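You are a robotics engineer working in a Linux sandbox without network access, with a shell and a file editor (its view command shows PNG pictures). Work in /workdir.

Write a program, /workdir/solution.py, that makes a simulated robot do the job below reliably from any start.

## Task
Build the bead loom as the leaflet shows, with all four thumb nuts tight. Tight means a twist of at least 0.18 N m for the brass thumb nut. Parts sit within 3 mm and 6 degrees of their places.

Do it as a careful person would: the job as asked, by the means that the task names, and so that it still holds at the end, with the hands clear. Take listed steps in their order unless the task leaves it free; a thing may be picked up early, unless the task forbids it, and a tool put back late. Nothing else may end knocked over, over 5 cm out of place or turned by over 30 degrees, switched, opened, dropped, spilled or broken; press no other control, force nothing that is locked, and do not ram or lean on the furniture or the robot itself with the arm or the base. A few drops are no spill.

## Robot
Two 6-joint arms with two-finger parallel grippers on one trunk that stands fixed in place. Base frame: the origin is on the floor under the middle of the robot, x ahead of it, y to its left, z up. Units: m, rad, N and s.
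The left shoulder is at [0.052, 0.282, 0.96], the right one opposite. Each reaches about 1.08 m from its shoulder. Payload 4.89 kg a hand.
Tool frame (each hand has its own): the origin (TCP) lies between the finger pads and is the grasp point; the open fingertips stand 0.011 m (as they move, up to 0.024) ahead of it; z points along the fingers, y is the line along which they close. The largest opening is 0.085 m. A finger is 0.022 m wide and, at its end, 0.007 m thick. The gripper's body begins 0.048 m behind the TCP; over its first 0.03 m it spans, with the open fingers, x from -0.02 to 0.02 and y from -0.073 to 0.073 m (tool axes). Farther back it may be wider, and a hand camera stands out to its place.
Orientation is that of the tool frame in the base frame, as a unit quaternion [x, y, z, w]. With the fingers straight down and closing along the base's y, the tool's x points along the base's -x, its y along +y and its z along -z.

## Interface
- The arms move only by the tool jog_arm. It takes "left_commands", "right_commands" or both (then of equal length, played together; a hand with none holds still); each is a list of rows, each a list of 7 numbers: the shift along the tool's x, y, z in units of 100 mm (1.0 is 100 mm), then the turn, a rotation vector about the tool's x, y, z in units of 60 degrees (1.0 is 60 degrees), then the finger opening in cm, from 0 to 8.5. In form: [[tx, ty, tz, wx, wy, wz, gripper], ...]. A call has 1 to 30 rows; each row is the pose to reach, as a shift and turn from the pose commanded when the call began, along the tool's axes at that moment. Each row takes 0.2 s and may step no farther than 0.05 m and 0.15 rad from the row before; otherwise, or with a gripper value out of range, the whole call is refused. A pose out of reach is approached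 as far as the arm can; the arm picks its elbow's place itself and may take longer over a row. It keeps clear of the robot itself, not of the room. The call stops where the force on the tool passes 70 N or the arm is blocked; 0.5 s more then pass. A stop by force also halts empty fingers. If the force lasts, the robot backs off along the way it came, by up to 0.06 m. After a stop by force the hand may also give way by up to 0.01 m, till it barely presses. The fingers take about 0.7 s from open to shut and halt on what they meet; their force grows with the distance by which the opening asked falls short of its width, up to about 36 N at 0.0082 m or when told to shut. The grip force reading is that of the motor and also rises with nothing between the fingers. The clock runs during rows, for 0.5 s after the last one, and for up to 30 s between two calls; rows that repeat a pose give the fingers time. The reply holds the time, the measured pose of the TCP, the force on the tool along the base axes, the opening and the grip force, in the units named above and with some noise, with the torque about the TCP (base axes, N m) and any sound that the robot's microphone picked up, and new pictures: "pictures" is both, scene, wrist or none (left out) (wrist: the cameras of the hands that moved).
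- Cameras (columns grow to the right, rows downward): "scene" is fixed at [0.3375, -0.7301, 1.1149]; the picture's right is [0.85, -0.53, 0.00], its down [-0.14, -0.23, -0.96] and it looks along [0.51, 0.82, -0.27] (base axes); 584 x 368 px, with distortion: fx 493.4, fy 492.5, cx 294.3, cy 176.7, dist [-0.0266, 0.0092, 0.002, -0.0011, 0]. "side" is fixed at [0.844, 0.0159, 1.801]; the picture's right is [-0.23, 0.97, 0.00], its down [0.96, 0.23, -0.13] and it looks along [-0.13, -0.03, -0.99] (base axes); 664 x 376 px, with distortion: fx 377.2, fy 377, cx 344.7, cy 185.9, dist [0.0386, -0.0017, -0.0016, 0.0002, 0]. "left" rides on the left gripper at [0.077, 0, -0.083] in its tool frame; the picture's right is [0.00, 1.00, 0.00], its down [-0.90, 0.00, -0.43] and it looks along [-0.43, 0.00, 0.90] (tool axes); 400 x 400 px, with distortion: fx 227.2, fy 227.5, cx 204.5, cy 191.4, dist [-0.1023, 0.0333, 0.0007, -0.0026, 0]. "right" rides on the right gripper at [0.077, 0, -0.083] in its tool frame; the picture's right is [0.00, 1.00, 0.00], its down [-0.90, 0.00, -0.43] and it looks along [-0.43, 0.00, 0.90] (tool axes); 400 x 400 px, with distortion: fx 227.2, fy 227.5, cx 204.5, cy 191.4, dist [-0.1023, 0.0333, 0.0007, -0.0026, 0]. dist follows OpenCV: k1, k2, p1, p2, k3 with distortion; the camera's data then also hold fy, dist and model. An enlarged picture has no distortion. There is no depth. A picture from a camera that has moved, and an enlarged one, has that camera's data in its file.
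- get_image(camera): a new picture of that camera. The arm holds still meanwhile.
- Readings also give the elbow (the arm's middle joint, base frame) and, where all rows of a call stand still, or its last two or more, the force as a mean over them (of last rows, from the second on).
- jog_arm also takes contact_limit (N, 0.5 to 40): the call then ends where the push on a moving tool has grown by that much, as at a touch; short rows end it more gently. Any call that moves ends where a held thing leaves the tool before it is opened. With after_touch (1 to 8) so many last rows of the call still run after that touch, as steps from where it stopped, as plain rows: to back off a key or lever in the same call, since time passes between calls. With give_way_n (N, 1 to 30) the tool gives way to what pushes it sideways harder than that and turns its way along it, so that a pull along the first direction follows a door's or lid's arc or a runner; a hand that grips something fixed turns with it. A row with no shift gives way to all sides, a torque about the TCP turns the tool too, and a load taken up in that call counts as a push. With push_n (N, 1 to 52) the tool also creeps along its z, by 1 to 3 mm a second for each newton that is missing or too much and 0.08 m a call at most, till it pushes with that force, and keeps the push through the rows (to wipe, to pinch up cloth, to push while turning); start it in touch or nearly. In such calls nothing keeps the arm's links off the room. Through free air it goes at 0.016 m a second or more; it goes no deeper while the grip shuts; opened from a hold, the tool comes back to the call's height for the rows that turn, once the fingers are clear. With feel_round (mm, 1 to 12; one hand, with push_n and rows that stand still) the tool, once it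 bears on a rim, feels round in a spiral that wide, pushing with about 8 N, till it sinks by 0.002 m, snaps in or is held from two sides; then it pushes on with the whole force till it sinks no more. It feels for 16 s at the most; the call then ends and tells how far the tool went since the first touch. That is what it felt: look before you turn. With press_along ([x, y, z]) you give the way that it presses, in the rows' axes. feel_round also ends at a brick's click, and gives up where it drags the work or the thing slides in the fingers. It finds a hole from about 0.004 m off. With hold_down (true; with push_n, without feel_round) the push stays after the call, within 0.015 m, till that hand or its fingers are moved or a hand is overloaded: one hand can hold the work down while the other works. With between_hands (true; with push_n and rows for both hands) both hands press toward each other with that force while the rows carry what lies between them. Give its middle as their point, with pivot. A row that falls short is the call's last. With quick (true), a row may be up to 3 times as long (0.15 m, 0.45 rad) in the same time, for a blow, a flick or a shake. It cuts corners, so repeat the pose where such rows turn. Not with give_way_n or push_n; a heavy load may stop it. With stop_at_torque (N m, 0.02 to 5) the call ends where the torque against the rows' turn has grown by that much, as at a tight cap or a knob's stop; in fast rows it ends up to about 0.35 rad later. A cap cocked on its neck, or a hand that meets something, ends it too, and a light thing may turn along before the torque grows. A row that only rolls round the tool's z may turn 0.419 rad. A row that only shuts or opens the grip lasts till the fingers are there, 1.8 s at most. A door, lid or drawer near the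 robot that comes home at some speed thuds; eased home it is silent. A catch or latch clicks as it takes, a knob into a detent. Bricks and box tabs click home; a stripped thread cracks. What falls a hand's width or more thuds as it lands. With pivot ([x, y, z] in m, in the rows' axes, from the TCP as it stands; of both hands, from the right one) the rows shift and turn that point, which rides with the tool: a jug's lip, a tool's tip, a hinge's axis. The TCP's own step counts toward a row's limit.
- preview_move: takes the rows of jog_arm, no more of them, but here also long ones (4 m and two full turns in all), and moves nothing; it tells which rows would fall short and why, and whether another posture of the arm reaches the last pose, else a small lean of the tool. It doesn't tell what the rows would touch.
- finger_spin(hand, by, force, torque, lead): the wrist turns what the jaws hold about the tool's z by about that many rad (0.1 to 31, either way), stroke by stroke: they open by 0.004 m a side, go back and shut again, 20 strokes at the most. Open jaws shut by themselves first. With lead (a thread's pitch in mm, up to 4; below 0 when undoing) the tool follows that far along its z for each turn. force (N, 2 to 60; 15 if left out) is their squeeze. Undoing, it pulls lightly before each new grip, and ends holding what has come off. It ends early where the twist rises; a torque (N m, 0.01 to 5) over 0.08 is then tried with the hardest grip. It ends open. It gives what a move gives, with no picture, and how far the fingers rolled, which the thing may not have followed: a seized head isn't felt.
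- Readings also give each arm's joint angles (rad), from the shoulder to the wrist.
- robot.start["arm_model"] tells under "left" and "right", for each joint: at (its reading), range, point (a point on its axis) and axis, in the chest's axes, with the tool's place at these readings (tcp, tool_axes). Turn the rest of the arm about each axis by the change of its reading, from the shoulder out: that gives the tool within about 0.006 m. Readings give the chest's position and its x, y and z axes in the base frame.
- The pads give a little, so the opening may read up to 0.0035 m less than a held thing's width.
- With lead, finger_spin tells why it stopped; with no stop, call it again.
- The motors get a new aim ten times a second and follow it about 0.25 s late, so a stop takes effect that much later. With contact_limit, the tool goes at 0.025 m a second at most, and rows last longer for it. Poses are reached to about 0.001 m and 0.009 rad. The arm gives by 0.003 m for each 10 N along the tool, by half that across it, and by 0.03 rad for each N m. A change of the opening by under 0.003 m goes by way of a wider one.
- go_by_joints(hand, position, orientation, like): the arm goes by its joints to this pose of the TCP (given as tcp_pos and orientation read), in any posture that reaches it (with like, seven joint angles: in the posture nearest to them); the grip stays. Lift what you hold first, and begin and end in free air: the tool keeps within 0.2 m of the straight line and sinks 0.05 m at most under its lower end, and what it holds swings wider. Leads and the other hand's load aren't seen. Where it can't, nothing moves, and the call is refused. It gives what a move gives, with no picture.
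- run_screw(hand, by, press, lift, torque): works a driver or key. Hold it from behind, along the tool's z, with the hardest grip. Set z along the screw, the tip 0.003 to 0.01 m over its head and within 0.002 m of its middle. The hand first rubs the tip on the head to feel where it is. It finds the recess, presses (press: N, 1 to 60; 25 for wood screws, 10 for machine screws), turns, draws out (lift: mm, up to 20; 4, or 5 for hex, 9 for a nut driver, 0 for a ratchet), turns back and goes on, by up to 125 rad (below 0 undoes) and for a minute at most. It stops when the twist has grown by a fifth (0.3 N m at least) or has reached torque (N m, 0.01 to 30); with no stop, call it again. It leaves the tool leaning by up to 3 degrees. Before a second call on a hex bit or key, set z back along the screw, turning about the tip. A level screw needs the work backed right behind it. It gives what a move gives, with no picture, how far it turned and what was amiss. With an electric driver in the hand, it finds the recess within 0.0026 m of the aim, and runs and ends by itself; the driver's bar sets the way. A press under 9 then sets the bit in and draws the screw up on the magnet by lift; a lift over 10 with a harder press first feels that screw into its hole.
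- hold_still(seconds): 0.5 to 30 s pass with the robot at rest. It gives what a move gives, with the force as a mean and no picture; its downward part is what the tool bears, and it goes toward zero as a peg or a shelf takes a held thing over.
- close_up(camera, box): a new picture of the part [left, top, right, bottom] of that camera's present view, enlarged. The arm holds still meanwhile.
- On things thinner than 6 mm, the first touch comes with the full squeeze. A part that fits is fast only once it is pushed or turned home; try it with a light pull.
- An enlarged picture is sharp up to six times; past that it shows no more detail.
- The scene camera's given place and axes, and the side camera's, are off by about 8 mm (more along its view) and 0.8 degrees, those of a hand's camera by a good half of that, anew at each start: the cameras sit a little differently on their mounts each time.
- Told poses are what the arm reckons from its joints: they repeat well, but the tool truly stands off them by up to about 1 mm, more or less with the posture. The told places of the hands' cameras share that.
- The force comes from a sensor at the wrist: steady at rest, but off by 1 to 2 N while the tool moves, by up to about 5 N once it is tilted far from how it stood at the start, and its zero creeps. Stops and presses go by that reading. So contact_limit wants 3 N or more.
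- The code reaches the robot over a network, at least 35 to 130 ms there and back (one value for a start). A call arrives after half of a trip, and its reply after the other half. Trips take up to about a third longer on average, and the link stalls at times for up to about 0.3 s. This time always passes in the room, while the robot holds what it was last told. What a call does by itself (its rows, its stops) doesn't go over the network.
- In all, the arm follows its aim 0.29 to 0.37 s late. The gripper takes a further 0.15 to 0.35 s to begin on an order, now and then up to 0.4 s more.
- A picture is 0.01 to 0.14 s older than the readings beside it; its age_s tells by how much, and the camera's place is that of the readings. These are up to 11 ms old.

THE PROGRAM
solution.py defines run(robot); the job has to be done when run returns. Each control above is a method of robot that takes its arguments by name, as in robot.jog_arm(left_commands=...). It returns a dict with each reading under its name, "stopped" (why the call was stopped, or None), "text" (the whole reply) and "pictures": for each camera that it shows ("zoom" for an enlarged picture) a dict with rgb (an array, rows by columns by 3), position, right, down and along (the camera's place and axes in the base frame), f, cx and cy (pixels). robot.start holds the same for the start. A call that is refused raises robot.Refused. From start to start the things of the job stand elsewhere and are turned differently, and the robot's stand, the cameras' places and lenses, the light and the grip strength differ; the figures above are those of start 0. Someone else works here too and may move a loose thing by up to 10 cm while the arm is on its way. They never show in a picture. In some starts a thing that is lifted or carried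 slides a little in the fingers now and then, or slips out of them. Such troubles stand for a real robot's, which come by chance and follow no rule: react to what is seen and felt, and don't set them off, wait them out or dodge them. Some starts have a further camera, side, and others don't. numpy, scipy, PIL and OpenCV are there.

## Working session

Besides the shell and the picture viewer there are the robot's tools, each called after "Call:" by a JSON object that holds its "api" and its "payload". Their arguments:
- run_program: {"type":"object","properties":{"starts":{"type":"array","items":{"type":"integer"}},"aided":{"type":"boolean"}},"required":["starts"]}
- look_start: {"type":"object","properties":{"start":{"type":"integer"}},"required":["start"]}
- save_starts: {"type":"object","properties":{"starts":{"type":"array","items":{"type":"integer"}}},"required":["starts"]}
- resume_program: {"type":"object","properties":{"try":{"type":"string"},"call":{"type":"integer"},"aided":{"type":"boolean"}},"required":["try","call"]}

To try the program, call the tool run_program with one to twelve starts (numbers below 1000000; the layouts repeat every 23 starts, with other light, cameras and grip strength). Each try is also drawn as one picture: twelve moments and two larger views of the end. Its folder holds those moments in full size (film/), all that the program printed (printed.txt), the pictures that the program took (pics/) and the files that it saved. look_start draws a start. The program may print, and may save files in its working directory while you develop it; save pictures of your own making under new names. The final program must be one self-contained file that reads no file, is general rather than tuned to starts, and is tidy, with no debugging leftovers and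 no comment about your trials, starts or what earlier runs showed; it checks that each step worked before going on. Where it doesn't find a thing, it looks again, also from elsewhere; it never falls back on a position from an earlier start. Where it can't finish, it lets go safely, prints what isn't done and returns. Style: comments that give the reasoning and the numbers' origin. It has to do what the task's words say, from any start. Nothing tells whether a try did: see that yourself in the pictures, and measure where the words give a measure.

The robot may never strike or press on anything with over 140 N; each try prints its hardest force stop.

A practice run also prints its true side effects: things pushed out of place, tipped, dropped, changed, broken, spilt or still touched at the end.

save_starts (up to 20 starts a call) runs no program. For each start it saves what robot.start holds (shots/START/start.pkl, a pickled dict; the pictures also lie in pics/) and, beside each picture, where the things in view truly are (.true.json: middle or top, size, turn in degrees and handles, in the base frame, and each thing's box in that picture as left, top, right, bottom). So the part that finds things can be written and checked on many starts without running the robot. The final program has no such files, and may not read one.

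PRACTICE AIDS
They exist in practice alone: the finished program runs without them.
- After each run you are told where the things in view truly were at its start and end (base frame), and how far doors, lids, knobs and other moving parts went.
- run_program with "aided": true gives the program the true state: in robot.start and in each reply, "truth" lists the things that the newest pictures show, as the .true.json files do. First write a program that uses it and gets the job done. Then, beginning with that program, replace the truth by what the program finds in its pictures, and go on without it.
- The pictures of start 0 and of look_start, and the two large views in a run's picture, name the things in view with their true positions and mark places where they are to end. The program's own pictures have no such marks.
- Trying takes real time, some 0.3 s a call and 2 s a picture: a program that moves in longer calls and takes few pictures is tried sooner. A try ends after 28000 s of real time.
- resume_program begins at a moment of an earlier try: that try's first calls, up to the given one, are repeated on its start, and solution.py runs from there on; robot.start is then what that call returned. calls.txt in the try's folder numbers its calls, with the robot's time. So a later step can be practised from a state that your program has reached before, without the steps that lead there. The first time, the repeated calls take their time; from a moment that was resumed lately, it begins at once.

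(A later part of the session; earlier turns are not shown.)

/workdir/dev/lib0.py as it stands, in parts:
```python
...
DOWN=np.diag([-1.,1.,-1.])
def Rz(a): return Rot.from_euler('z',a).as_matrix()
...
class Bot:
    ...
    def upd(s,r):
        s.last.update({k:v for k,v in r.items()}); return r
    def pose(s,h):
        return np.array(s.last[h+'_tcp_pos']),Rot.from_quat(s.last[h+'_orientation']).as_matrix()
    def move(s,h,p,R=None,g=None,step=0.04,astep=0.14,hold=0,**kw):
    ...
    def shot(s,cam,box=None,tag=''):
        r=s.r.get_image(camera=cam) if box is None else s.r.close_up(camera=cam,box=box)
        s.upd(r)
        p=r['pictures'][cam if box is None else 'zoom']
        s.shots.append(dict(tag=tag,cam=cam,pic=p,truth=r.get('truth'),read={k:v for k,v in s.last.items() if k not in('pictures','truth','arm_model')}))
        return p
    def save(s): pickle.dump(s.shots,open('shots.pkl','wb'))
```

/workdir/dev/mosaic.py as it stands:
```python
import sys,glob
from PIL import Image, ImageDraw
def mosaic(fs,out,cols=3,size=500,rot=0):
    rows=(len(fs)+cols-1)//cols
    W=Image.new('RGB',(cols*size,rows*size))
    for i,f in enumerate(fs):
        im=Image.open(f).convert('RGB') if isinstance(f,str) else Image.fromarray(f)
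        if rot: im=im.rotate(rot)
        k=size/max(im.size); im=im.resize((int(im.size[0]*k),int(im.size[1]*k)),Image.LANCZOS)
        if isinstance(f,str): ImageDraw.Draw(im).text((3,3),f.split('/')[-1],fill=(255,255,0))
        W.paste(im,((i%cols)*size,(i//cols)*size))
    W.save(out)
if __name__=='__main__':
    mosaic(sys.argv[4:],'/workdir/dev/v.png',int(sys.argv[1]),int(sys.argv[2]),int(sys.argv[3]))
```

View /workdir/dev/v.png

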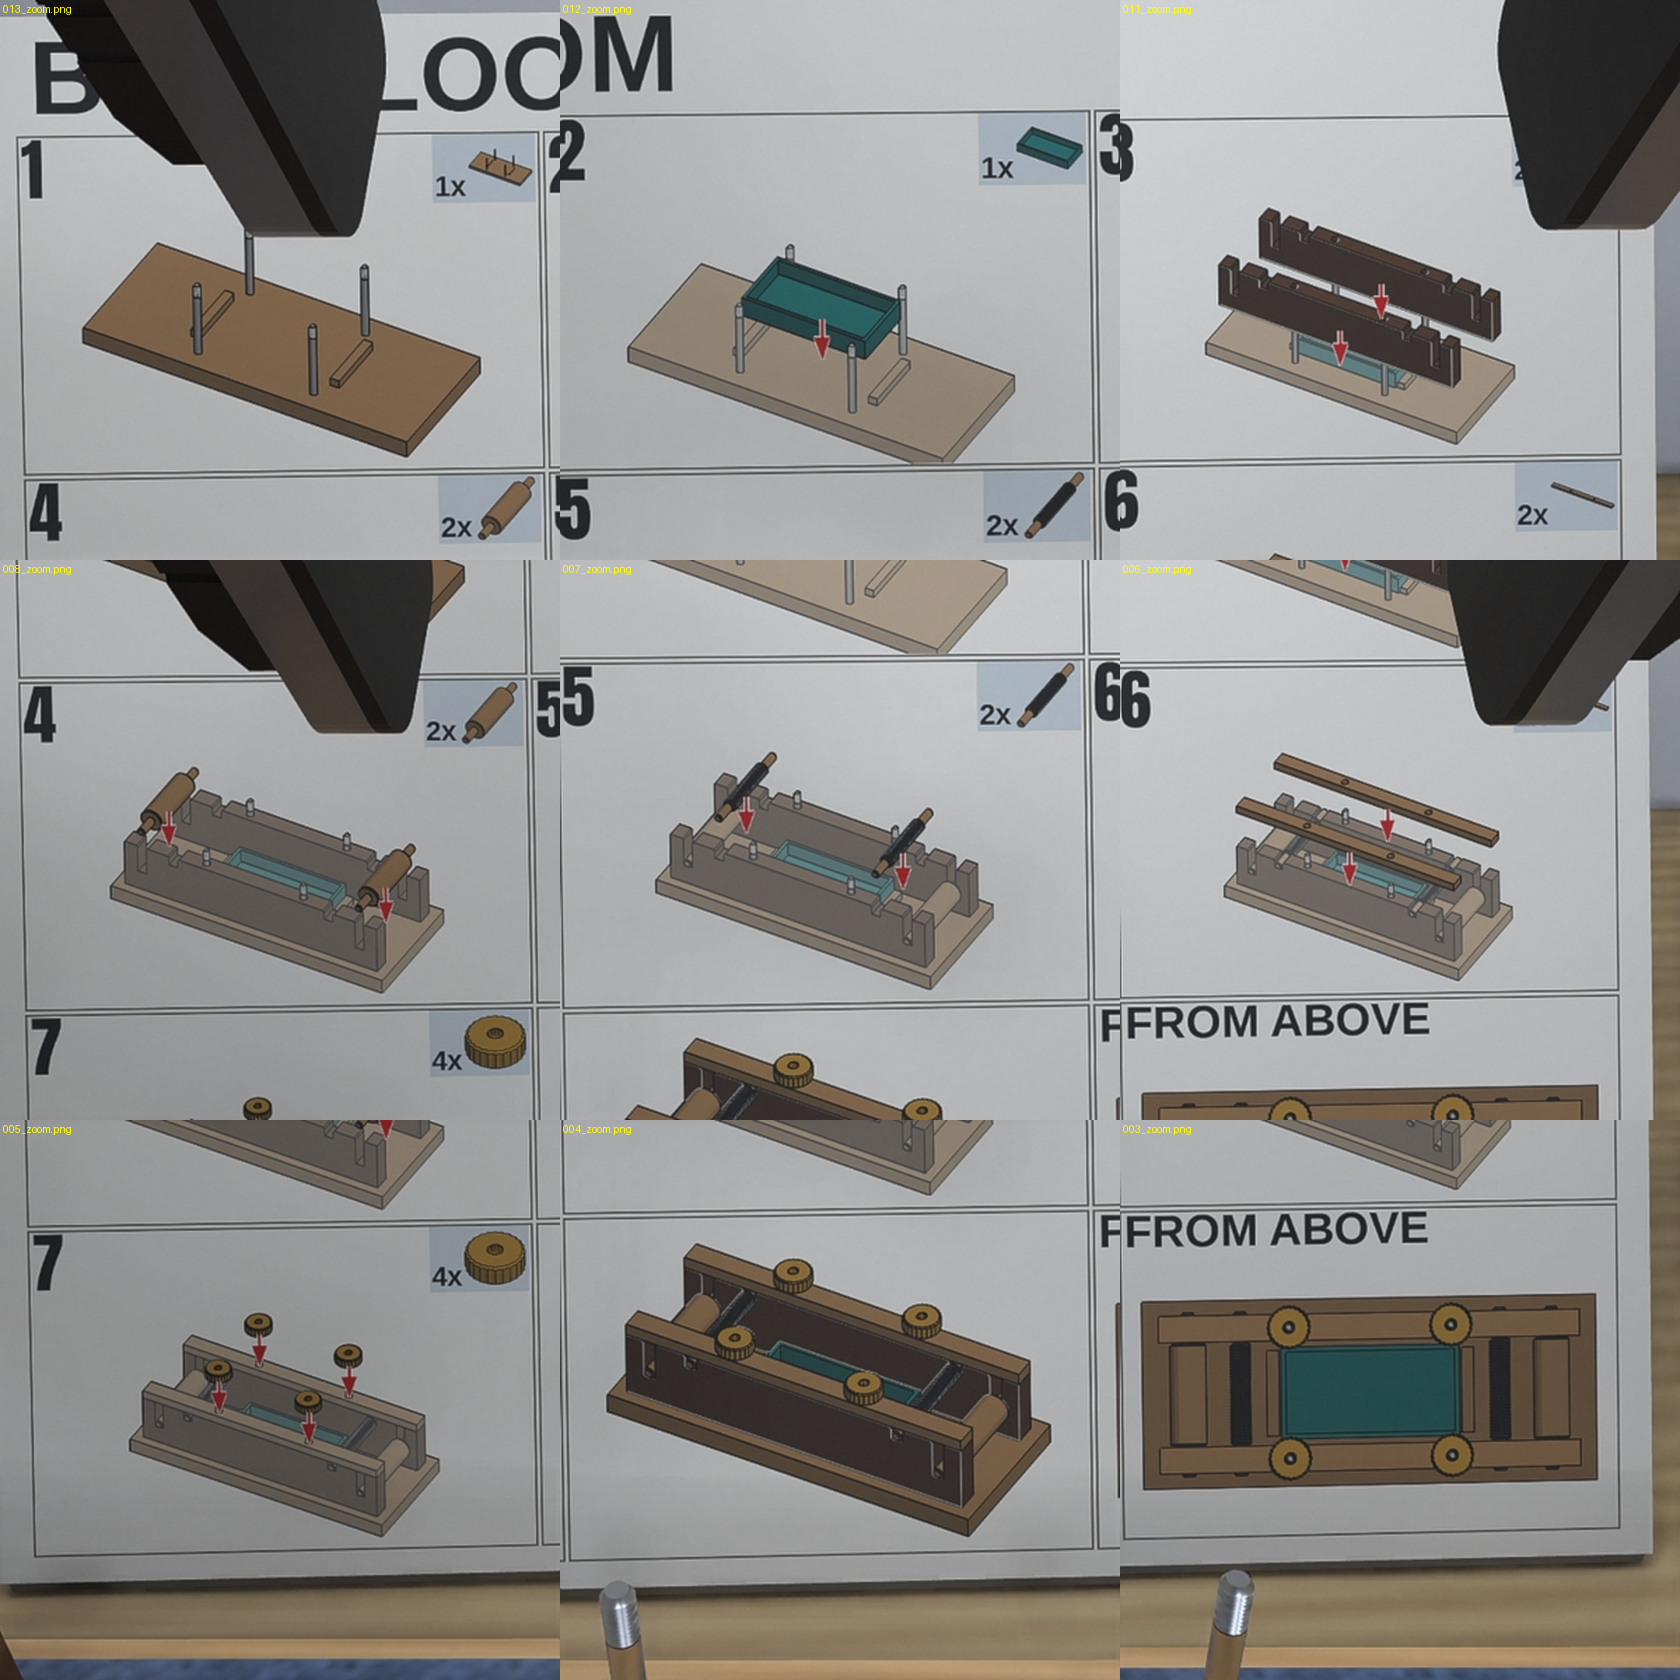

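```bash
cd /workdir; python3 dev/mosaic.py 4 500 0 $(ls runs/004_start0/pics/*.png | tail -13 | head -12) ; cp dev/v.png dev/v2.png;  python3 dev/mosaic.py 2 600 0 runs/004_start0/pics/038_zoom.png runs/004_start0/film/08*
```

```text
(no output)
```

View /workdir/dev/v2.png

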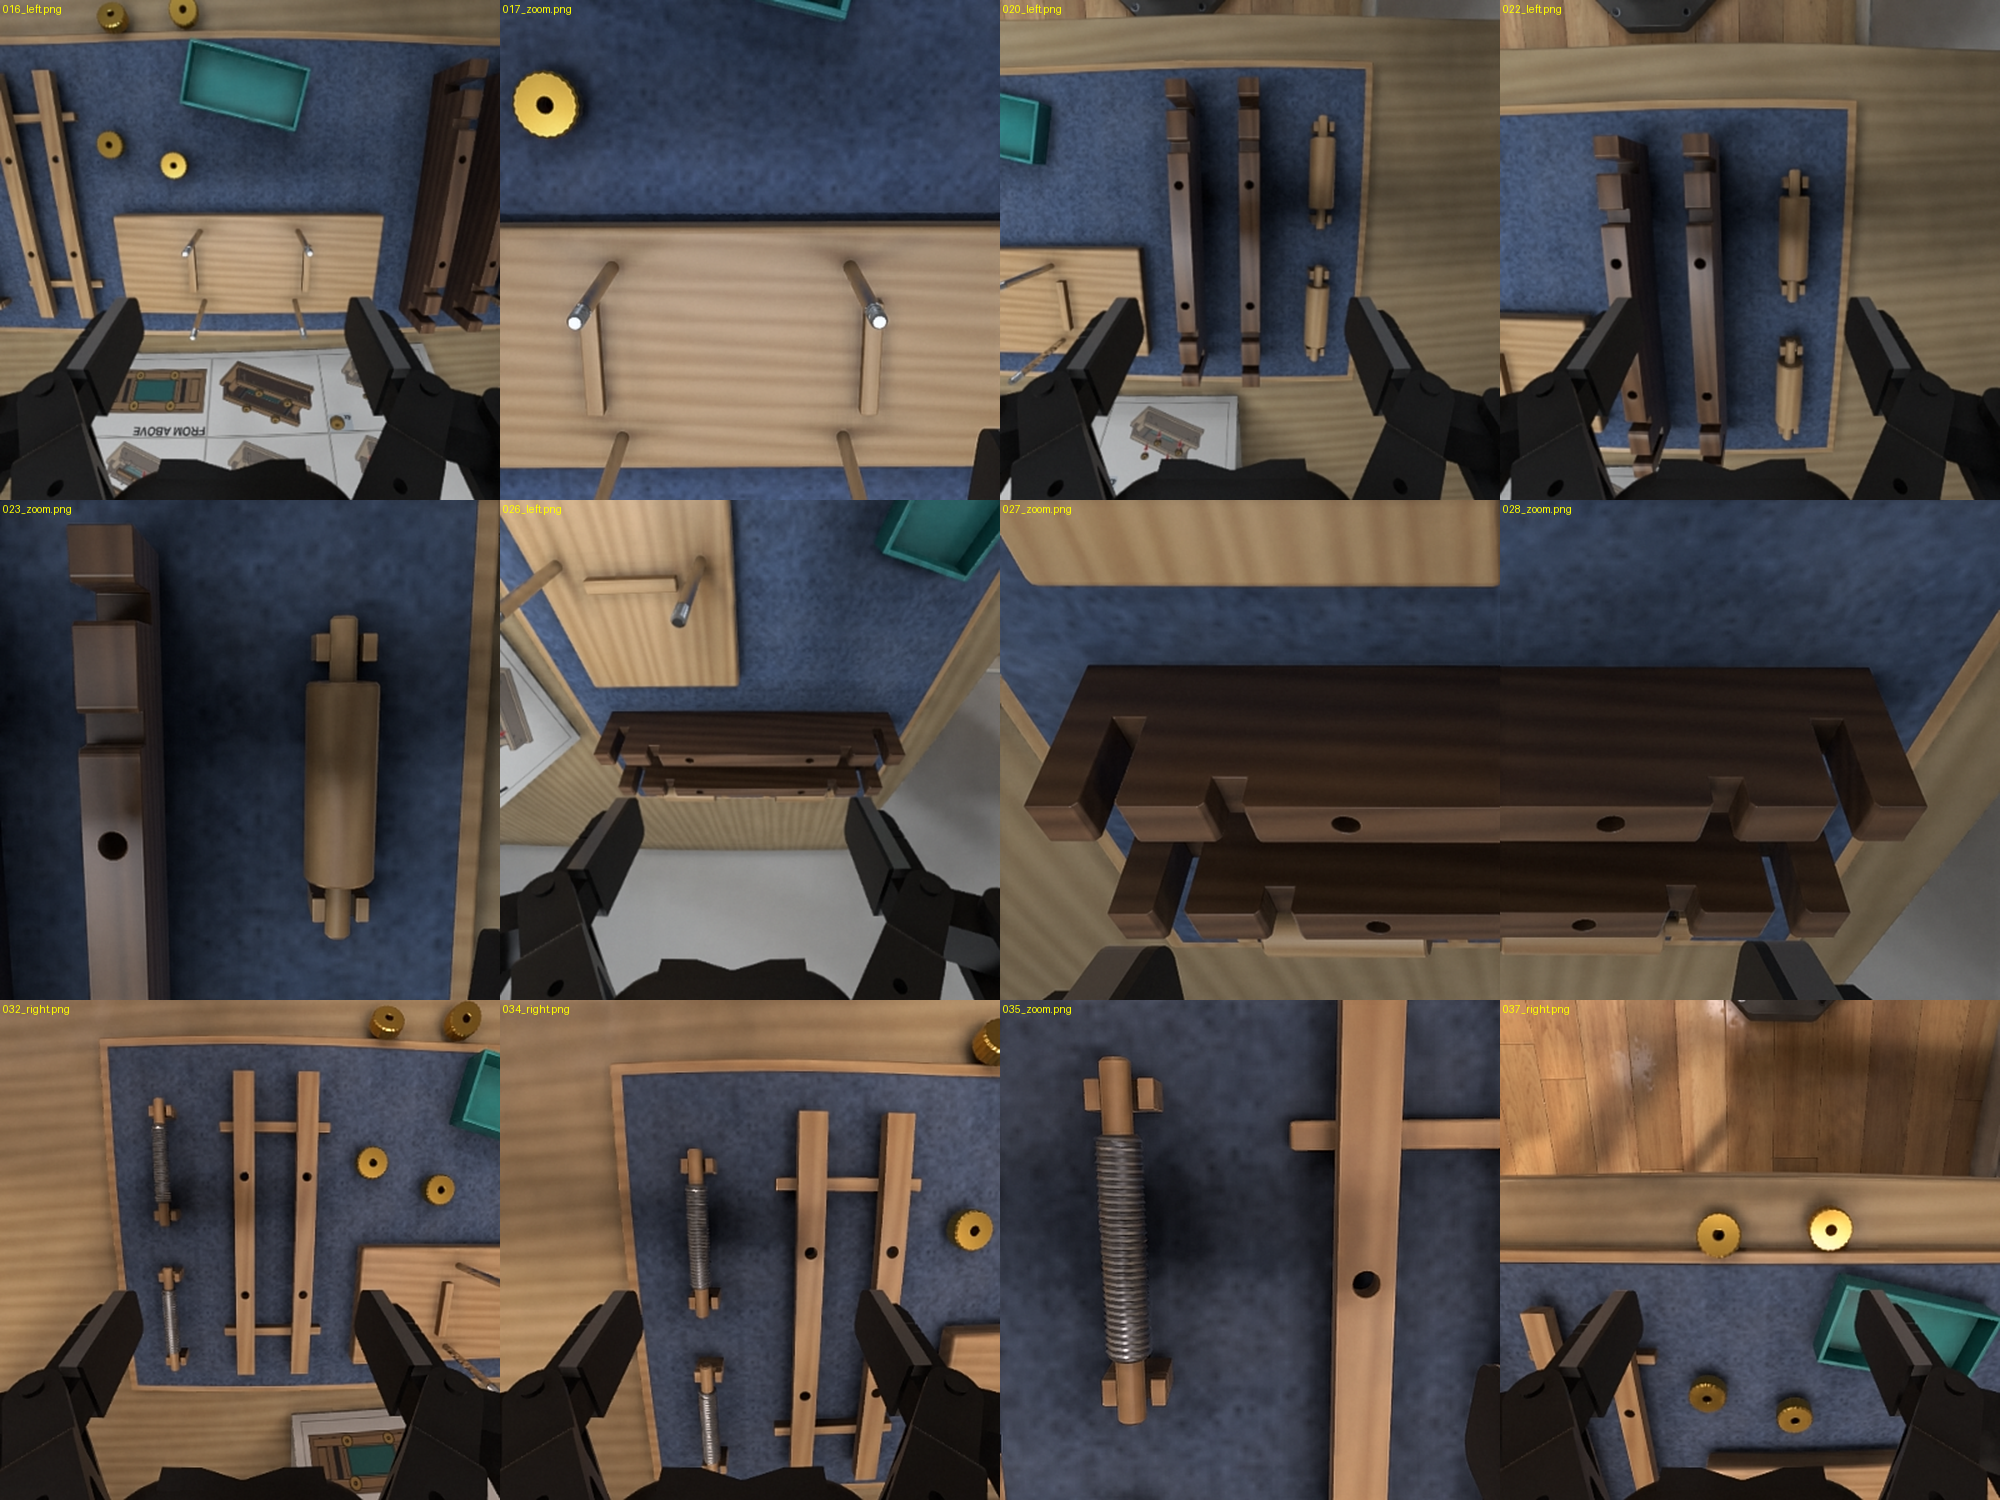

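View /workdir/dev/v.png

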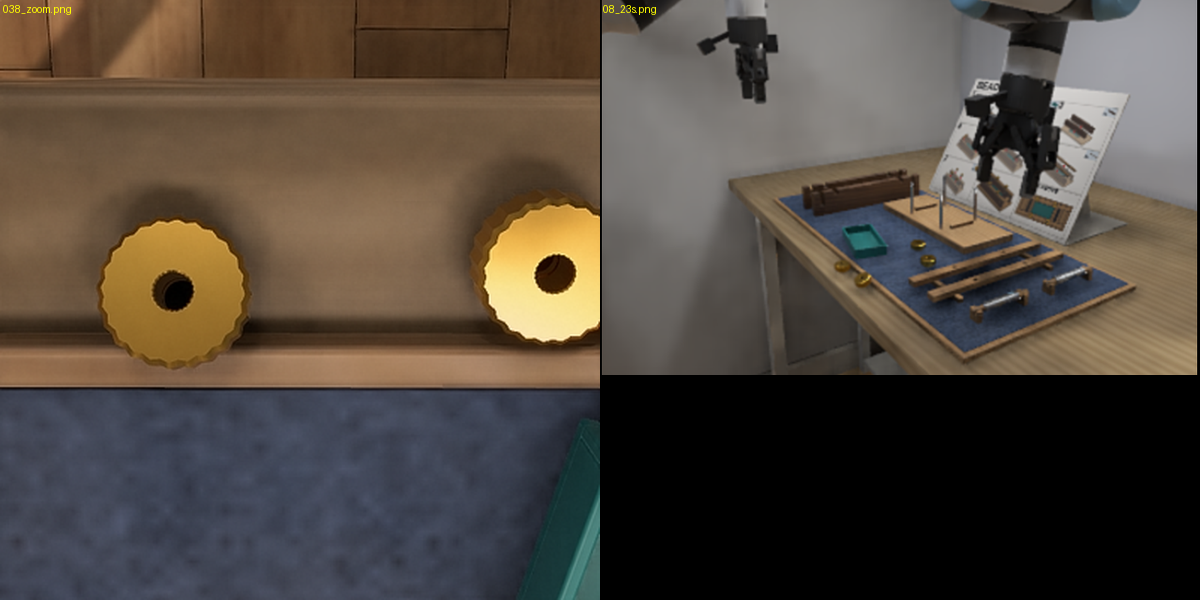

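```bash
cd /workdir; cat >> dev/lib0.py <<'EOF'
def brief(b,h,tag=''):
    r=b.last
    p,R=b.pose(h)
    print(tag,'t',r['t'],np.round(p*1000,1),'rv',np.round(np.degrees(Rot.from_matrix(R@DOWN.T).as_rotvec()),2),'F',r[h+'_contact_force'],'T',r[h+'_torque'],'w',r[h+'_grip_width'],r[h+'_grip_force'],r.get('stopped'))
def truth(b,name=None,cam='side'):
    r=b.r.get_image(camera=cam)
    T=[t for t in r['truth'] if name is None or name in t['name']]
    for t in T: print('   truth',t['name'],t['centre'],t['yaw'],t['tilt'],t['foot_top_z'])
    return T
def extra(r):
    keys=('t:','left_','right_','chest','left joints','right joints')
    for l in r['text'].split('\n'):
        if not l.startswith(keys): print('   >>',l)
EOF
cat dev/lib0.py > solution.py; cat >> solution.py <<'EOF'
def run(robot):
    b=Bot(robot); h='left'
    p0,R0=b.pose(h)
    for tgt in ([0.915,0.075,0.83],[0.915,0.025,0.83],[0.875,0.025,0.83]):
        d=R0.T@(np.array(tgt)-p0)
        r=robot.preview_move(left_commands=[[*(d*10),0,0,0,8.5]]); print(tgt,r['text'], list(r))
    b.move(h,[0.835,0.075,0.90],DOWN,g=3); brief(b,h,'moved')
    for i in range(3):
        b.upd(robot.hold_still(seconds=0.5)); brief(b,h,'hold')
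    for i in range(4):
        b.upd(robot.jog_arm(left_commands=[[0.002,0,0,0,0,0,3]])); brief(b,h,'0.2mm')
    for i in range(3):
        b.upd(robot.jog_arm(left_commands=[[0,0,0,0,0,0.002,3]])); brief(b,h,'0.12deg')
    b.move(h,[0.835,0.075,0.86],DOWN,hold=2); brief(b,h,'moved')
    b.shot('left',tag='g3')
    b.move(h,[0.835,0.075,0.812],DOWN,step=0.01,hold=1); brief(b,h,'down')
    b.move(h,[0.835,0.075,0.812],DOWN,g=0); brief(b,h,'shut')
    b.upd(robot.hold_still(seconds=0.5)); brief(b,h,'hold')
    b.shot('left',tag='stud')
    b.move(h,[0.835,0.075,0.824],DOWN,step=0.003); brief(b,h,'lift')
    b.upd(robot.hold_still(seconds=1)); brief(b,h,'hold')
    truth(b,'base'); b.shot('scene',[250,130,450,280])
    b.move(h,[0.780,0.095,0.824],Rz(0.05)@DOWN,step=0.01); brief(b,h,'carry')
    truth(b,'base')
    r=b.move(h,[0.780,0.095,0.805],Rz(0.05)@DOWN,step=0.003,contact_limit=6); brief(b,h,'set'); extra(r)
    b.upd(robot.hold_still(seconds=1)); brief(b,h,'hold')
    p,R=b.pose(h)
    b.move(h,p,R,g=3); brief(b,h,'open')
    b.move(h,p+[0,0,0.08],R); brief(b,h,'up')
    truth(b,'base')
    for g in (0,1.6,2.6,4,5.6,7,8.5):
        p,R=b.pose(h); b.move(h,p,R,g=g,hold=3); brief(b,h,'g'); b.shot('left',tag='g%g'%g)
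    b.save()
EOF
```

```text
(no output)
```

Call:
{"api": "run_program", "payload": {"starts": [18], "aided": true}}

```text
start 18: the program ran to its end; ended at 45 s after 45 calls; force stops 0; side effects: none; picture: runs/005_start18/film.png
truly, at the start (base frame, m): bead loom base middle [0.875, 0.025, 0.792], turned -90.0 degrees; teal bead dish middle [0.703, -0.072, 0.759], turned 1.0 degrees; notched loom side middle [0.81, 0.215, 0.775], turned 0.0 degrees; loom cap rail middle [0.81, -0.165, 0.762], turned 0.0 degrees; warp roller middle [0.885, 0.334, 0.766], turned -90.0 degrees; coil bar middle [0.885, -0.281, 0.766], turned -90.0 degrees; notched loom side middle [0.81, 0.27, 0.775], turned 0.0 degrees; loom cap rail middle [0.81, -0.215, 0.762], turned 0.0 degrees; warp roller middle [0.75, 0.334, 0.766], turned -90.0 degrees; coil bar middle [0.75, -0.281, 0.766], turned -90.0 degrees; brass thumb nut middle [0.758, -0.332, 0.757], turned 104.0 degrees; brass thumb nut middle [0.628, 0.077, 0.747], turned -143.0 degrees; brass thumb nut middle [0.661, 0.016, 0.757], turned -102.0 degrees; brass thumb nut middle [0.636, 0.201, 0.751], turned -82.0 degrees; blue bead board middle [0.81, 0.025, 0.753], turned -90.0 degrees
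truly, at the end (base frame, m): bead loom base middle [0.826, 0.051, 0.792], turned -83.0 degrees; teal bead dish middle [0.703, -0.072, 0.759], turned 1.0 degrees; notched loom side middle [0.81, 0.215, 0.775], turned 0.0 degrees; loom cap rail middle [0.81, -0.165, 0.762], turned 0.0 degrees; warp roller middle [0.885, 0.334, 0.766], turned -90.0 degrees; coil bar middle [0.885, -0.281, 0.766], turned -90.0 degrees; notched loom side middle [0.81, 0.27, 0.775], turned 0.0 degrees; loom cap rail middle [0.81, -0.215, 0.762], turned 0.0 degrees; warp roller middle [0.75, 0.334, 0.766], turned -90.0 degrees; coil bar middle [0.75, -0.281, 0.766], turned -90.0 degrees; brass thumb nut middle [0.758, -0.332, 0.757], turned 104.0 degrees; brass thumb nut middle [0.628, 0.077, 0.747], turned -143.0 degrees; brass thumb nut middle [0.661, 0.016, 0.757], turned -102.0 degrees; brass thumb nut middle [0.636, 0.201, 0.751], turned -82.0 degrees; blue bead board middle [0.81, 0.025, 0.753], turned -90.0 degrees; bead loom leaflet middle [1.082, -0.037, 0.873], turned -89.0 degrees
0.1, 0.3, 0.3] T [-0.04, 0.01, 0.0] w 0.0304 0.0 None
shut t 17.6 [834.8  74.9 812.3] rv [0.   0.   0.46] F [0.1, -0.4, 0.3] T [-0.07, -0.05, 0.0] w 0.0061 33.6 None
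hold t 18.7 [834.8  74.9 812.3] rv [0.   0.   0.46] F [-0.1, -0.7, 0.6] T [-0.03, 0.0, 0.01] w 0.0061 33.3 None
lift t 20.3 [835.1  74.6 823.6] rv [0.   0.11 0.  ] F [0.4, 0.1, -3.7] T [0.0, 0.12, 0.0] w 0.0061 33.5 None
hold t 21.9 [835.1  74.6 823.5] rv [0.   0.11 0.  ] F [0.5, 0.6, -3.2] T [-0.06, 0.19, -0.02] w 0.0061 33.3 None
   truth bead loom base [0.876, 0.026, 0.798] -89.0 7 [0.749, 0.847]
carry t 24.0 [780.4  95.2 824.9] rv [-0.23  0.    2.41] F [0.9, -0.8, -2.7] T [-0.11, 0.01, 0.02] w 0.0061 32.8 None
   truth bead loom base [0.827, 0.052, 0.799] -82.0 8 [0.749, 0.849]
STOPPED stopped in row 7 (left hand): the force on the tool changed by as much as was asked; the commanded pose now lies on the row's line, as far along as the tool got
set t 26.1 [779.5  95.4 812.5] rv [0.23 0.11 2.75] F [0.1, 0.5, -2.0] T [-0.01, 0.06, -0.04] w 0.0061 33.2 stopped in row 7 (left hand): the force on the tool changed by as much as was asked; the commanded pose now lies on the row's line, as far along as the tool got
   >> stopped in row 7 (left hand): the force on the tool changed by as much as was asked; the commanded pose now lies on the row's line, as far along as the tool got
hold t 27.7 [780.4  95.9 812.7] rv [0.11 0.23 2.75] F [-0.5, 1.3, -2.8] T [-0.1, 0.1, -0.04] w 0.0061 32.7 None
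open t 29.1 [780.4  95.9 812.7] rv [0.11 0.23 2.75] F [0.0, 0.3, 0.0] T [-0.02, 0.01, 0.0] w 0.03 0.1 None
up t 30.3 [780.5  95.5 892.7] rv [0.11 0.11 2.75] F [0.8, 0.5, -0.6] T [-0.05, 0.1, 0.0] w 0.03 0.0 None
   truth bead loom base [0.826, 0.051, 0.792] -83.0 0 [0.75, 0.833]
g t 32.7 [779.6  95.5 891.8] rv [0.11 0.23 2.75] F [0.8, 0.7, -0.2] T [-0.1, 0.11, -0.01] w 0.0 27.0 None
g t 34.7 [779.6  95.5 891.8] rv [0.11 0.23 2.75] F [0.7, 0.5, 0.2] T [-0.07, 0.11, -0.01] w 0.016 0.1 None
g t 36.7 [779.6  95.5 891.8] rv [0.11 0.23 2.75] F [0.9, 0.3, -0.1] T [-0.05, 0.13, -0.01] w 0.026 0.1 None
g t 38.8 [779.6  95.5 891.8] rv [0.11 0.23 2.75] F [0.5, 0.4, 0.0] T [-0.06, 0.07, -0.01] w 0.0399 0.0 None
g t 40.8 [779.6  95.5 891.8] rv [0.11 0.23 2.75] F [0.7, 0.8, -0.3] T [-0.12, 0.09, 0.0] w 0.0561 0.1 None
g t 42.8 [779.6  95.5 891.9] rv [0.11 0.23 2.75] F [0.7, 0.4, 0.0] T [-0.07, 0.1, 0.01] w 0.0699 0.1 None
g t 44.8 [779.6  95.4 891.9] rv [0.11 0.23 2.75] F [0.4, 0.2, -0.1] T [-0.03, 0.05, 0.0] w 0.0848 0.0 None
```

```bash
cd /workdir; d=$(ls -d runs/* | tail -1); cat $d/printed.txt;  python3 dev/mosaic.py 5 400 0 $(ls $d/pics/*{left,zoom}.png | grep -v 000_)
```

```text
[0.915, 0.075, 0.83] every row is in reach ['stopped', 'text', 'every row is in reach', 'truth', 'pictures']
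[0.915, 0.025, 0.83] left hand would fall short: row 1 (row 1: joint 3 at its end (1 is at the shoulder); short by 0.025 m and 0.0 rad; no clear posture reaches the last pose from here; it does with the tool turned by [0.0, -0.524, 0.0] rad about the base axes) ['stopped', 'text', 'left hand would fall short', 'truth', 'pictures']
[0.875, 0.025, 0.83] every row is in reach ['stopped', 'text', 'every row is in reach', 'truth', 'pictures']
moved t 2.8 [834.4  74.5 899.8] rv [0.11 0.11 0.  ] F [0.2, 0.6, -0.1] T [-0.08, 0.03, 0.0] w 0.0304 0.0 None
hold t 3.9 [834.5  74.7 900.2] rv [0. 0. 0.] F [0.0, 0.6, 0.1] T [-0.07, -0.01, 0.0] w 0.0304 0.0 None
hold t 4.9 [834.5  74.7 900.1] rv [0. 0. 0.] F [0.0, 0.4, -0.1] T [-0.04, 0.0, 0.0] w 0.0304 0.0 None
hold t 6.0 [834.5  74.7 900.2] rv [0. 0. 0.] F [0.0, 0.8, -0.4] T [-0.08, 0.0, 0.0] w 0.0304 0.0 None
0.2mm t 7.0 [834.5  74.7 900.2] rv [0. 0. 0.] F [0.0, 0.3, -0.3] T [-0.02, 0.0, 0.0] w 0.0304 0.1 None
0.2mm t 7.9 [834.5  74.7 900.2] rv [0. 0. 0.] F [0.0, 0.5, -0.3] T [-0.05, -0.01, 0.01] w 0.0304 0.1 None
0.2mm t 8.8 [834.5  74.8 900.2] rv [0. 0. 0.] F [0.3, 0.4, 0.0] T [-0.03, 0.04, -0.01] w 0.0304 0.1 None
0.2mm t 9.8 [834.5  74.8 900.2] rv [0. 0. 0.] F [0.5, 0.5, -0.2] T [-0.06, 0.07, 0.01] w 0.0304 0.1 None
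0.12deg t 10.7 [834.5  74.7 900.2] rv [0. 0. 0.] F [0.6, 0.2, -0.9] T [-0.01, 0.08, 0.01] w 0.0304 0.2 None
0.12deg t 11.6 [834.5  74.7 900.2] rv [0. 0. 0.] F [0.3, 0.3, -0.4] T [-0.02, 0.04, 0.0] w 0.0304 0.1 None
0.12deg t 12.6 [834.5  74.7 900.2] rv [ 0.    0.   -0.57] F [0.2, 0.3, 0.1] T [-0.02, 0.04, 0.01] w 0.0304 0.1 None
moved t 14.1 [834.8  75.2 859.2] rv [0. 0. 0.] F [0.2, 0.4, 0.4] T [-0.05, 0.03, 0.02] w 0.0304 0.1 None
down t 16.1 [834.8  75.1 812.2] rv [0. 0. 0.] F [0.1, 0.3, 0.3] T [-0.04, 0.01, 0.0] w 0.0304 0.0 None
shut t 17.6 [834.8  74.9 812.3] rv [0.   0.   0.46] F [0.1, -0.4, 0.3] T [-0.07, -0.05, 0.0] w 0.0061 33.6 None
hold t 18.7 [834.8  74.9 812.3] rv [0.   0.   0.46] F [-0.1, -0.7, 0.6] T [-0.03, 0.0, 0.01] w 0.0061 33.3 None
lift t 20.3 [835.1  74.6 823.6] rv [0.   0.11 0.  ] F [0.4, 0.1, -3.7] T [0.0, 0.12, 0.0] w 0.0061 33.5 None
hold t 21.9 [835.1  74.6 823.5] rv [0.   0.11 0.  ] F [0.5, 0.6, -3.2] T [-0.06, 0.19, -0.02] w 0.0061 33.3 None
   truth bead loom base [0.876, 0.026, 0.798] -89.0 7 [0.749, 0.847]
carry t 24.0 [780.4  95.2 824.9] rv [-0.23  0.    2.41] F [0.9, -0.8, -2.7] T [-0.11, 0.01, 0.02] w 0.0061 32.8 None
   truth bead loom base [0.827, 0.052, 0.799] -82.0 8 [0.749, 0.849]
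STOPPED stopped in row 7 (left hand): the force on the tool changed by as much as was asked; the commanded pose now lies on the row's line, as far along as the tool got
set t 26.1 [779.5  95.4 812.5] rv [0.23 0.11 2.75] F [0.1, 0.5, -2.0] T [-0.01, 0.06, -0.04] w 0.0061 33.2 stopped in row 7 (left hand): the force on the tool changed by as much as was asked; the commanded pose now lies on the row's line, as far along as the tool got
   >> stopped in row 7 (left hand): the force on the tool changed by as much as was asked; the commanded pose now lies on the row's line, as far along as the tool got
hold t 27.7 [780.4  95.9 812.7] rv [0.11 0.23 2.75] F [-0.5, 1.3, -2.8] T [-0.1, 0.1, -0.04] w 0.0061 32.7 None
open t 29.1 [780.4  95.9 812.7] rv [0.11 0.23 2.75] F [0.0, 0.3, 0.0] T [-0.02, 0.01, 0.0] w 0.03 0.1 None
up t 30.3 [780.5  95.5 892.7] rv [0.11 0.11 2.75] F [0.8, 0.5, -0.6] T [-0.05, 0.1, 0.0] w 0.03 0.0 None
   truth bead loom base [0.826, 0.051, 0.792] -83.0 0 [0.75, 0.833]
g t 32.7 [779.6  95.5 891.8] rv [0.11 0.23 2.75] F [0.8, 0.7, -0.2] T [-0.1, 0.11, -0.01] w 0.0 27.0 None
g t 34.7 [779.6  95.5 891.8] rv [0.11 0.23 2.75] F [0.7, 0.5, 0.2] T [-0.07, 0.11, -0.01] w 0.016 0.1 None
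g t 36.7 [779.6  95.5 891.8] rv [0.11 0.23 2.75] F [0.9, 0.3, -0.1] T [-0.05, 0.13, -0.01] w 0.026 0.1 None
g t 38.8 [779.6  95.5 891.8] rv [0.11 0.23 2.75] F [0.5, 0.4, 0.0] T [-0.06, 0.07, -0.01] w 0.0399 0.0 None
g t 40.8 [779.6  95.5 891.8] rv [0.11 0.23 2.75] F [0.7, 0.8, -0.3] T [-0.12, 0.09, 0.0] w 0.0561 0.1 None
g t 42.8 [779.6  95.5 891.9] rv [0.11 0.23 2.75] F [0.7, 0.4, 0.0] T [-0.07, 0.1, 0.01] w 0.0699 0.1 None
g t 44.8 [779.6  95.4 891.9] rv [0.11 0.23 2.75] F [0.4, 0.2, -0.1] T [-0.03, 0.05, 0.0] w 0.0848 0.0 None
```

View /workdir/dev/v.png

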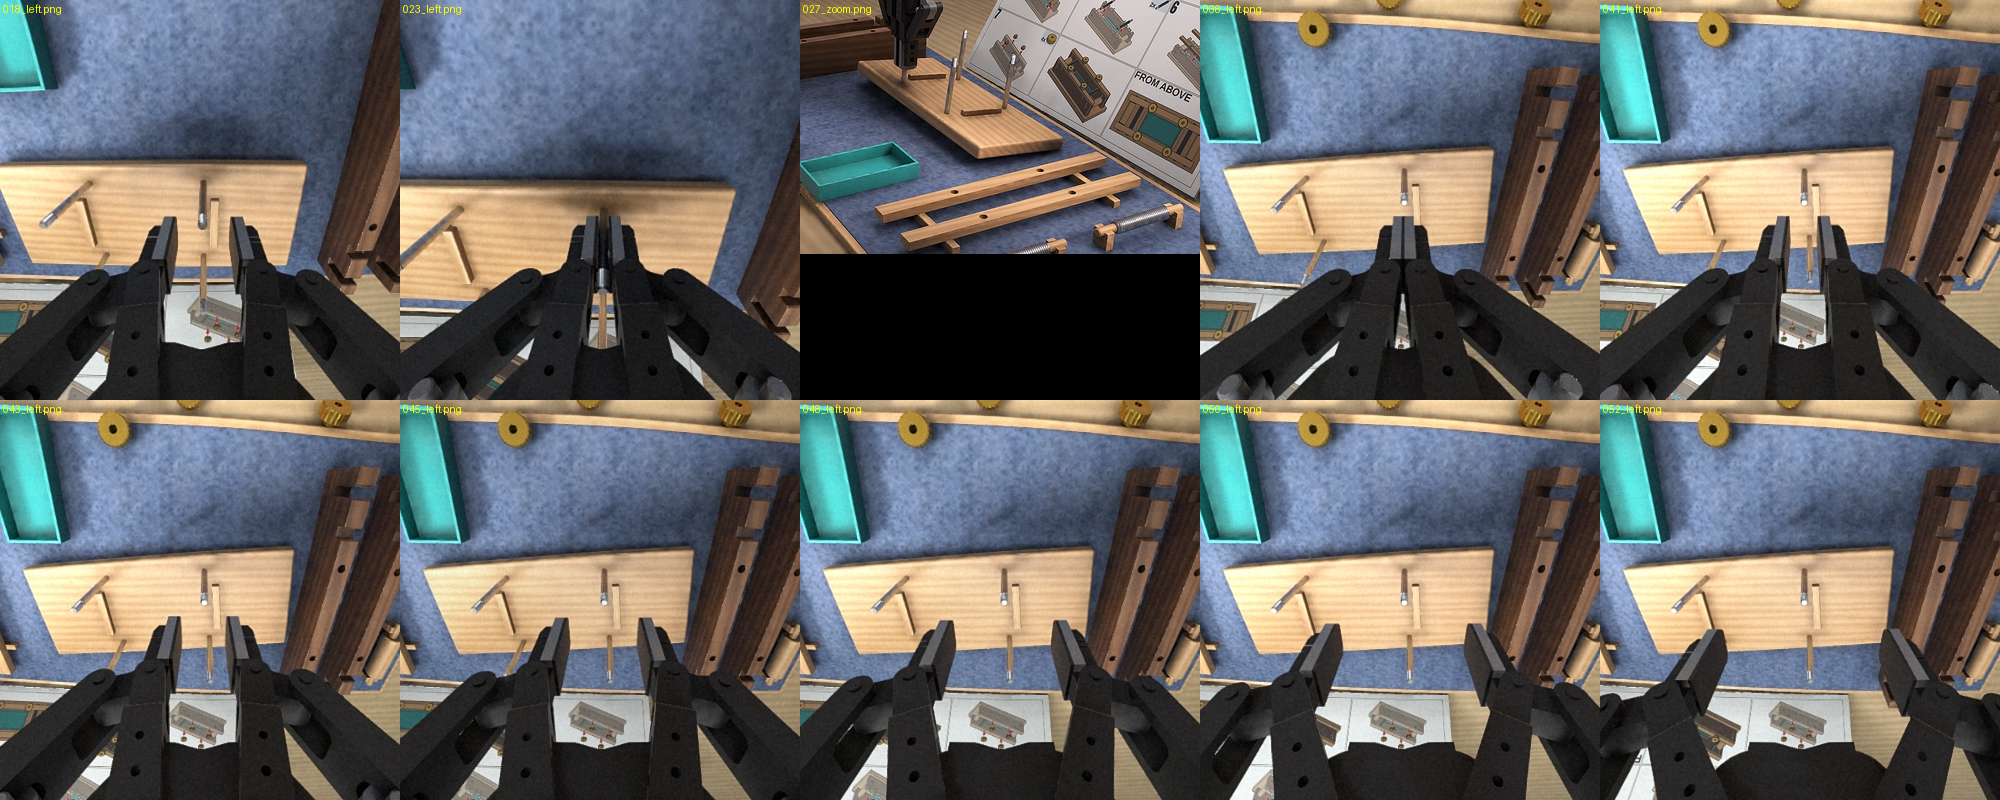

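```bash
cd /workdir; cat dev/lib0.py > solution.py; cat >> solution.py <<'EOF'
def run(robot):
    b=Bot(robot); h='left'
    C=list(b.pose(h))
    def go(p,R,n=None,hold=0,tag='',**kw):
        p=np.array(p,float)
        d=C[1].T@(p-C[0]); w=Rot.from_matrix(C[1].T@R).as_rotvec()
        n=n or max(1,int(np.ceil(max(np.linalg.norm(d)/0.04,np.linalg.norm(w)/0.14))))
        rows=[[*(d*k/n*10),*(w*k/n/(np.pi/3)),3.] for k in range(1,n+1)]
        rows+=rows[-1:]*hold
        r=b.upd(robot.jog_arm(left_commands=[[float(x) for x in row] for row in rows],**kw))
        C[0]=p;C[1]=R
        m,M=b.pose(h)
        print(tag,'cmd',np.round((p-P)*1000,1),'err',np.round((m-p)*1000,1),np.round(np.degrees(Rot.from_matrix(M@R.T).as_rotvec()),2),r['left_joint angles'],r['t'])
    P=np.array([0.76,0.075,0.90])
    go(P,DOWN)
    for ax in range(3):
        e=np.eye(3)[ax]
        for k in (1,2,3,4,5,6,7,8,6,4,2,0): go(P+e*k*0.0003,DOWN,tag='ax%d'%ax)
    for k in (1,2,3,4,5,6,7,8,6,4,2,0): go(P,Rz(np.radians(0.15*k))@DOWN,tag='yaw%.2f'%(0.15*k))
    for rep in range(2):
      for e in ([1,0,0],[-1,0,0],[0,1,0],[0,-1,0],[0,0,1]):
        go(P+np.array(e)*0.01,DOWN,tag='away'); go(P,DOWN,n=1 if rep==0 else 5,tag='   back%s'%e)
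    for k in range(3): go(P,DOWN,hold=10,tag='hold')
    for k in range(1,8): go(P-[0,0,0.002*k],DOWN,n=2,tag='down')
    for k in range(1,5): go(P-[0,0,0.014+0.002*k],DOWN,n=2,tag='downc',contact_limit=5)
EOF
```

```text
(no output)
```

Call:
{"api": "run_program", "payload": {"starts": [18], "aided": true}}

```text
start 18: the program ran to its end; ended at 91 s after 83 calls; force stops 0; side effects: none; picture: runs/006_start18/film.png
truly, at the start (base frame, m): bead loom base middle [0.875, 0.025, 0.792], turned -90.0 degrees; teal bead dish middle [0.703, -0.072, 0.759], turned 1.0 degrees; notched loom side middle [0.81, 0.215, 0.775], turned 0.0 degrees; loom cap rail middle [0.81, -0.165, 0.762], turned 0.0 degrees; warp roller middle [0.885, 0.334, 0.766], turned -90.0 degrees; coil bar middle [0.885, -0.281, 0.766], turned -90.0 degrees; notched loom side middle [0.81, 0.27, 0.775], turned 0.0 degrees; loom cap rail middle [0.81, -0.215, 0.762], turned 0.0 degrees; warp roller middle [0.75, 0.334, 0.766], turned -90.0 degrees; coil bar middle [0.75, -0.281, 0.766], turned -90.0 degrees; brass thumb nut middle [0.758, -0.332, 0.757], turned 104.0 degrees; brass thumb nut middle [0.628, 0.077, 0.747], turned -143.0 degrees; brass thumb nut middle [0.661, 0.016, 0.757], turned -102.0 degrees; brass thumb nut middle [0.636, 0.201, 0.751], turned -82.0 degrees; blue bead board middle [0.81, 0.025, 0.753], turned -90.0 degrees
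truly, at the end (base frame, m): bead loom base middle [0.875, 0.025, 0.792], turned -90.0 degrees; teal bead dish middle [0.703, -0.072, 0.759], turned 1.0 degrees; notched loom side middle [0.81, 0.215, 0.775], turned 0.0 degrees; loom cap rail middle [0.81, -0.165, 0.762], turned 0.0 degrees; warp roller middle [0.885, 0.334, 0.766], turned -90.0 degrees; coil bar middle [0.885, -0.281, 0.766], turned -90.0 degrees; notched loom side middle [0.81, 0.27, 0.775], turned 0.0 degrees; loom cap rail middle [0.81, -0.215, 0.762], turned 0.0 degrees; warp roller middle [0.75, 0.334, 0.766], turned -90.0 degrees; coil bar middle [0.75, -0.281, 0.766], turned -90.0 degrees; brass thumb nut middle [0.758, -0.332, 0.757], turned 104.0 degrees; brass thumb nut middle [0.628, 0.077, 0.747], turned -143.0 degrees; brass thumb nut middle [0.661, 0.016, 0.757], turned -102.0 degrees; brass thumb nut middle [0.636, 0.201, 0.751], turned -82.0 degrees; blue bead board middle [0.81, 0.025, 0.753], turned -90.0 degrees; bead loom leaflet middle [1.082, -0.037, 0.873], turned -89.0 degrees
] [0.284, 0.771, 0.0, 1.115, 1.888, 1.571, 0.284] 59.6
away cmd [-10.   0.   0.] err [-0.1  0.5 -0.1] [ 0.   -0.11  0.  ] [0.288, 0.749, 0.0, 1.159, 1.909, 1.571, 0.288] 60.5
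   back[-1, 0, 0] cmd [0. 0. 0.] err [-0.2 -0.2  0.1] [0. 0. 0.] [0.286, 0.771, 0.0, 1.119, 1.888, 1.571, 0.284] 62.2
away cmd [ 0. 10.  0.] err [ 0.5 -0.2  0. ] [-0.11  0.    0.  ] [0.272, 0.761, 0.0, 1.136, 1.899, 1.569, 0.272] 63.2
   back[0, 1, 0] cmd [0. 0. 0.] err [-0.1  0.   0.1] [0. 0. 0.] [0.286, 0.771, 0.0, 1.119, 1.89, 1.571, 0.284] 64.9
away cmd [  0. -10.   0.] err [ 0.3  0.4 -0.1] [0. 0. 0.] [0.297, 0.784, 0.0, 1.096, 1.88, 1.571, 0.297] 65.8
   back[0, -1, 0] cmd [0. 0. 0.] err [ 0.  -0.2  0.3] [0. 0. 0.] [0.284, 0.771, 0.0, 1.117, 1.888, 1.571, 0.284] 67.5
away cmd [ 0.  0. 10.] err [-0.1 -0.2 -0.5] [0. 0. 0.] [0.286, 0.764, 0.0, 1.105, 1.871, 1.571, 0.284] 68.5
   back[0, 0, 1] cmd [0. 0. 0.] err [-0.3 -0.3 -0.1] [0. 0. 0.] [0.286, 0.771, 0.0, 1.117, 1.89, 1.571, 0.284] 70.2
hold cmd [0. 0. 0.] err [-0.2 -0.3  0. ] [0. 0. 0.] [0.286, 0.771, 0.0, 1.117, 1.89, 1.571, 0.284] 73.1
hold cmd [0. 0. 0.] err [-0.2 -0.3  0. ] [0. 0. 0.] [0.286, 0.771, 0.0, 1.117, 1.89, 1.571, 0.284] 76.1
hold cmd [0. 0. 0.] err [-0.2 -0.3  0. ] [0. 0. 0.] [0.286, 0.771, 0.0, 1.117, 1.89, 1.571, 0.284] 79.0
down cmd [ 0.  0. -2.] err [-0.1 -0.4 -0.2] [0. 0. 0.] [0.286, 0.773, 0.0, 1.121, 1.894, 1.571, 0.284] 80.1
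down cmd [ 0.  0. -4.] err [-0.5 -0.5  0.3] [0. 0. 0.] [0.286, 0.775, 0.0, 1.122, 1.897, 1.571, 0.284] 81.2
down cmd [ 0.  0. -6.] err [-0.1 -0.4  0.1] [0. 0. 0.] [0.286, 0.777, 0.0, 1.124, 1.902, 1.571, 0.284] 82.4
down cmd [ 0.  0. -8.] err [-0.4 -0.4 -0.1] [0. 0. 0.] [0.286, 0.778, 0.0, 1.127, 1.906, 1.571, 0.286] 83.5
down cmd [  0.   0. -10.] err [-0.3 -0.2 -0.2] [0. 0. 0.] [0.286, 0.78, 0.0, 1.129, 1.909, 1.571, 0.286] 84.6
down cmd [  0.   0. -12.] err [-0.3 -0.4 -0.2] [0. 0. 0.] [0.286, 0.782, 0.0, 1.131, 1.915, 1.571, 0.286] 85.8
down cmd [  0.   0. -14.] err [-0.3 -0.4 -0.4] [0. 0. 0.] [0.286, 0.784, 0.0, 1.134, 1.918, 1.571, 0.286] 86.9
downc cmd [  0.   0. -16.] err [-0.4 -0.3 -0.3] [0. 0. 0.] [0.286, 0.785, 0.0, 1.136, 1.922, 1.571, 0.286] 88.0
downc cmd [  0.   0. -18.] err [-0.2 -0.3 -0.5] [0. 0. 0.] [0.286, 0.787, 0.0, 1.138, 1.927, 1.571, 0.286] 89.1
downc cmd [  0.   0. -20.] err [-0.1 -0.5  0.1] [0. 0. 0.] [0.286, 0.789, 0.0, 1.14, 1.93, 1.571, 0.286] 90.3
downc cmd [  0.   0. -22.] err [-0.3 -0.4  0. ] [0. 0. 0.] [0.286, 0.791, 0.0, 1.143, 1.934, 1.571, 0.286] 91.4
```

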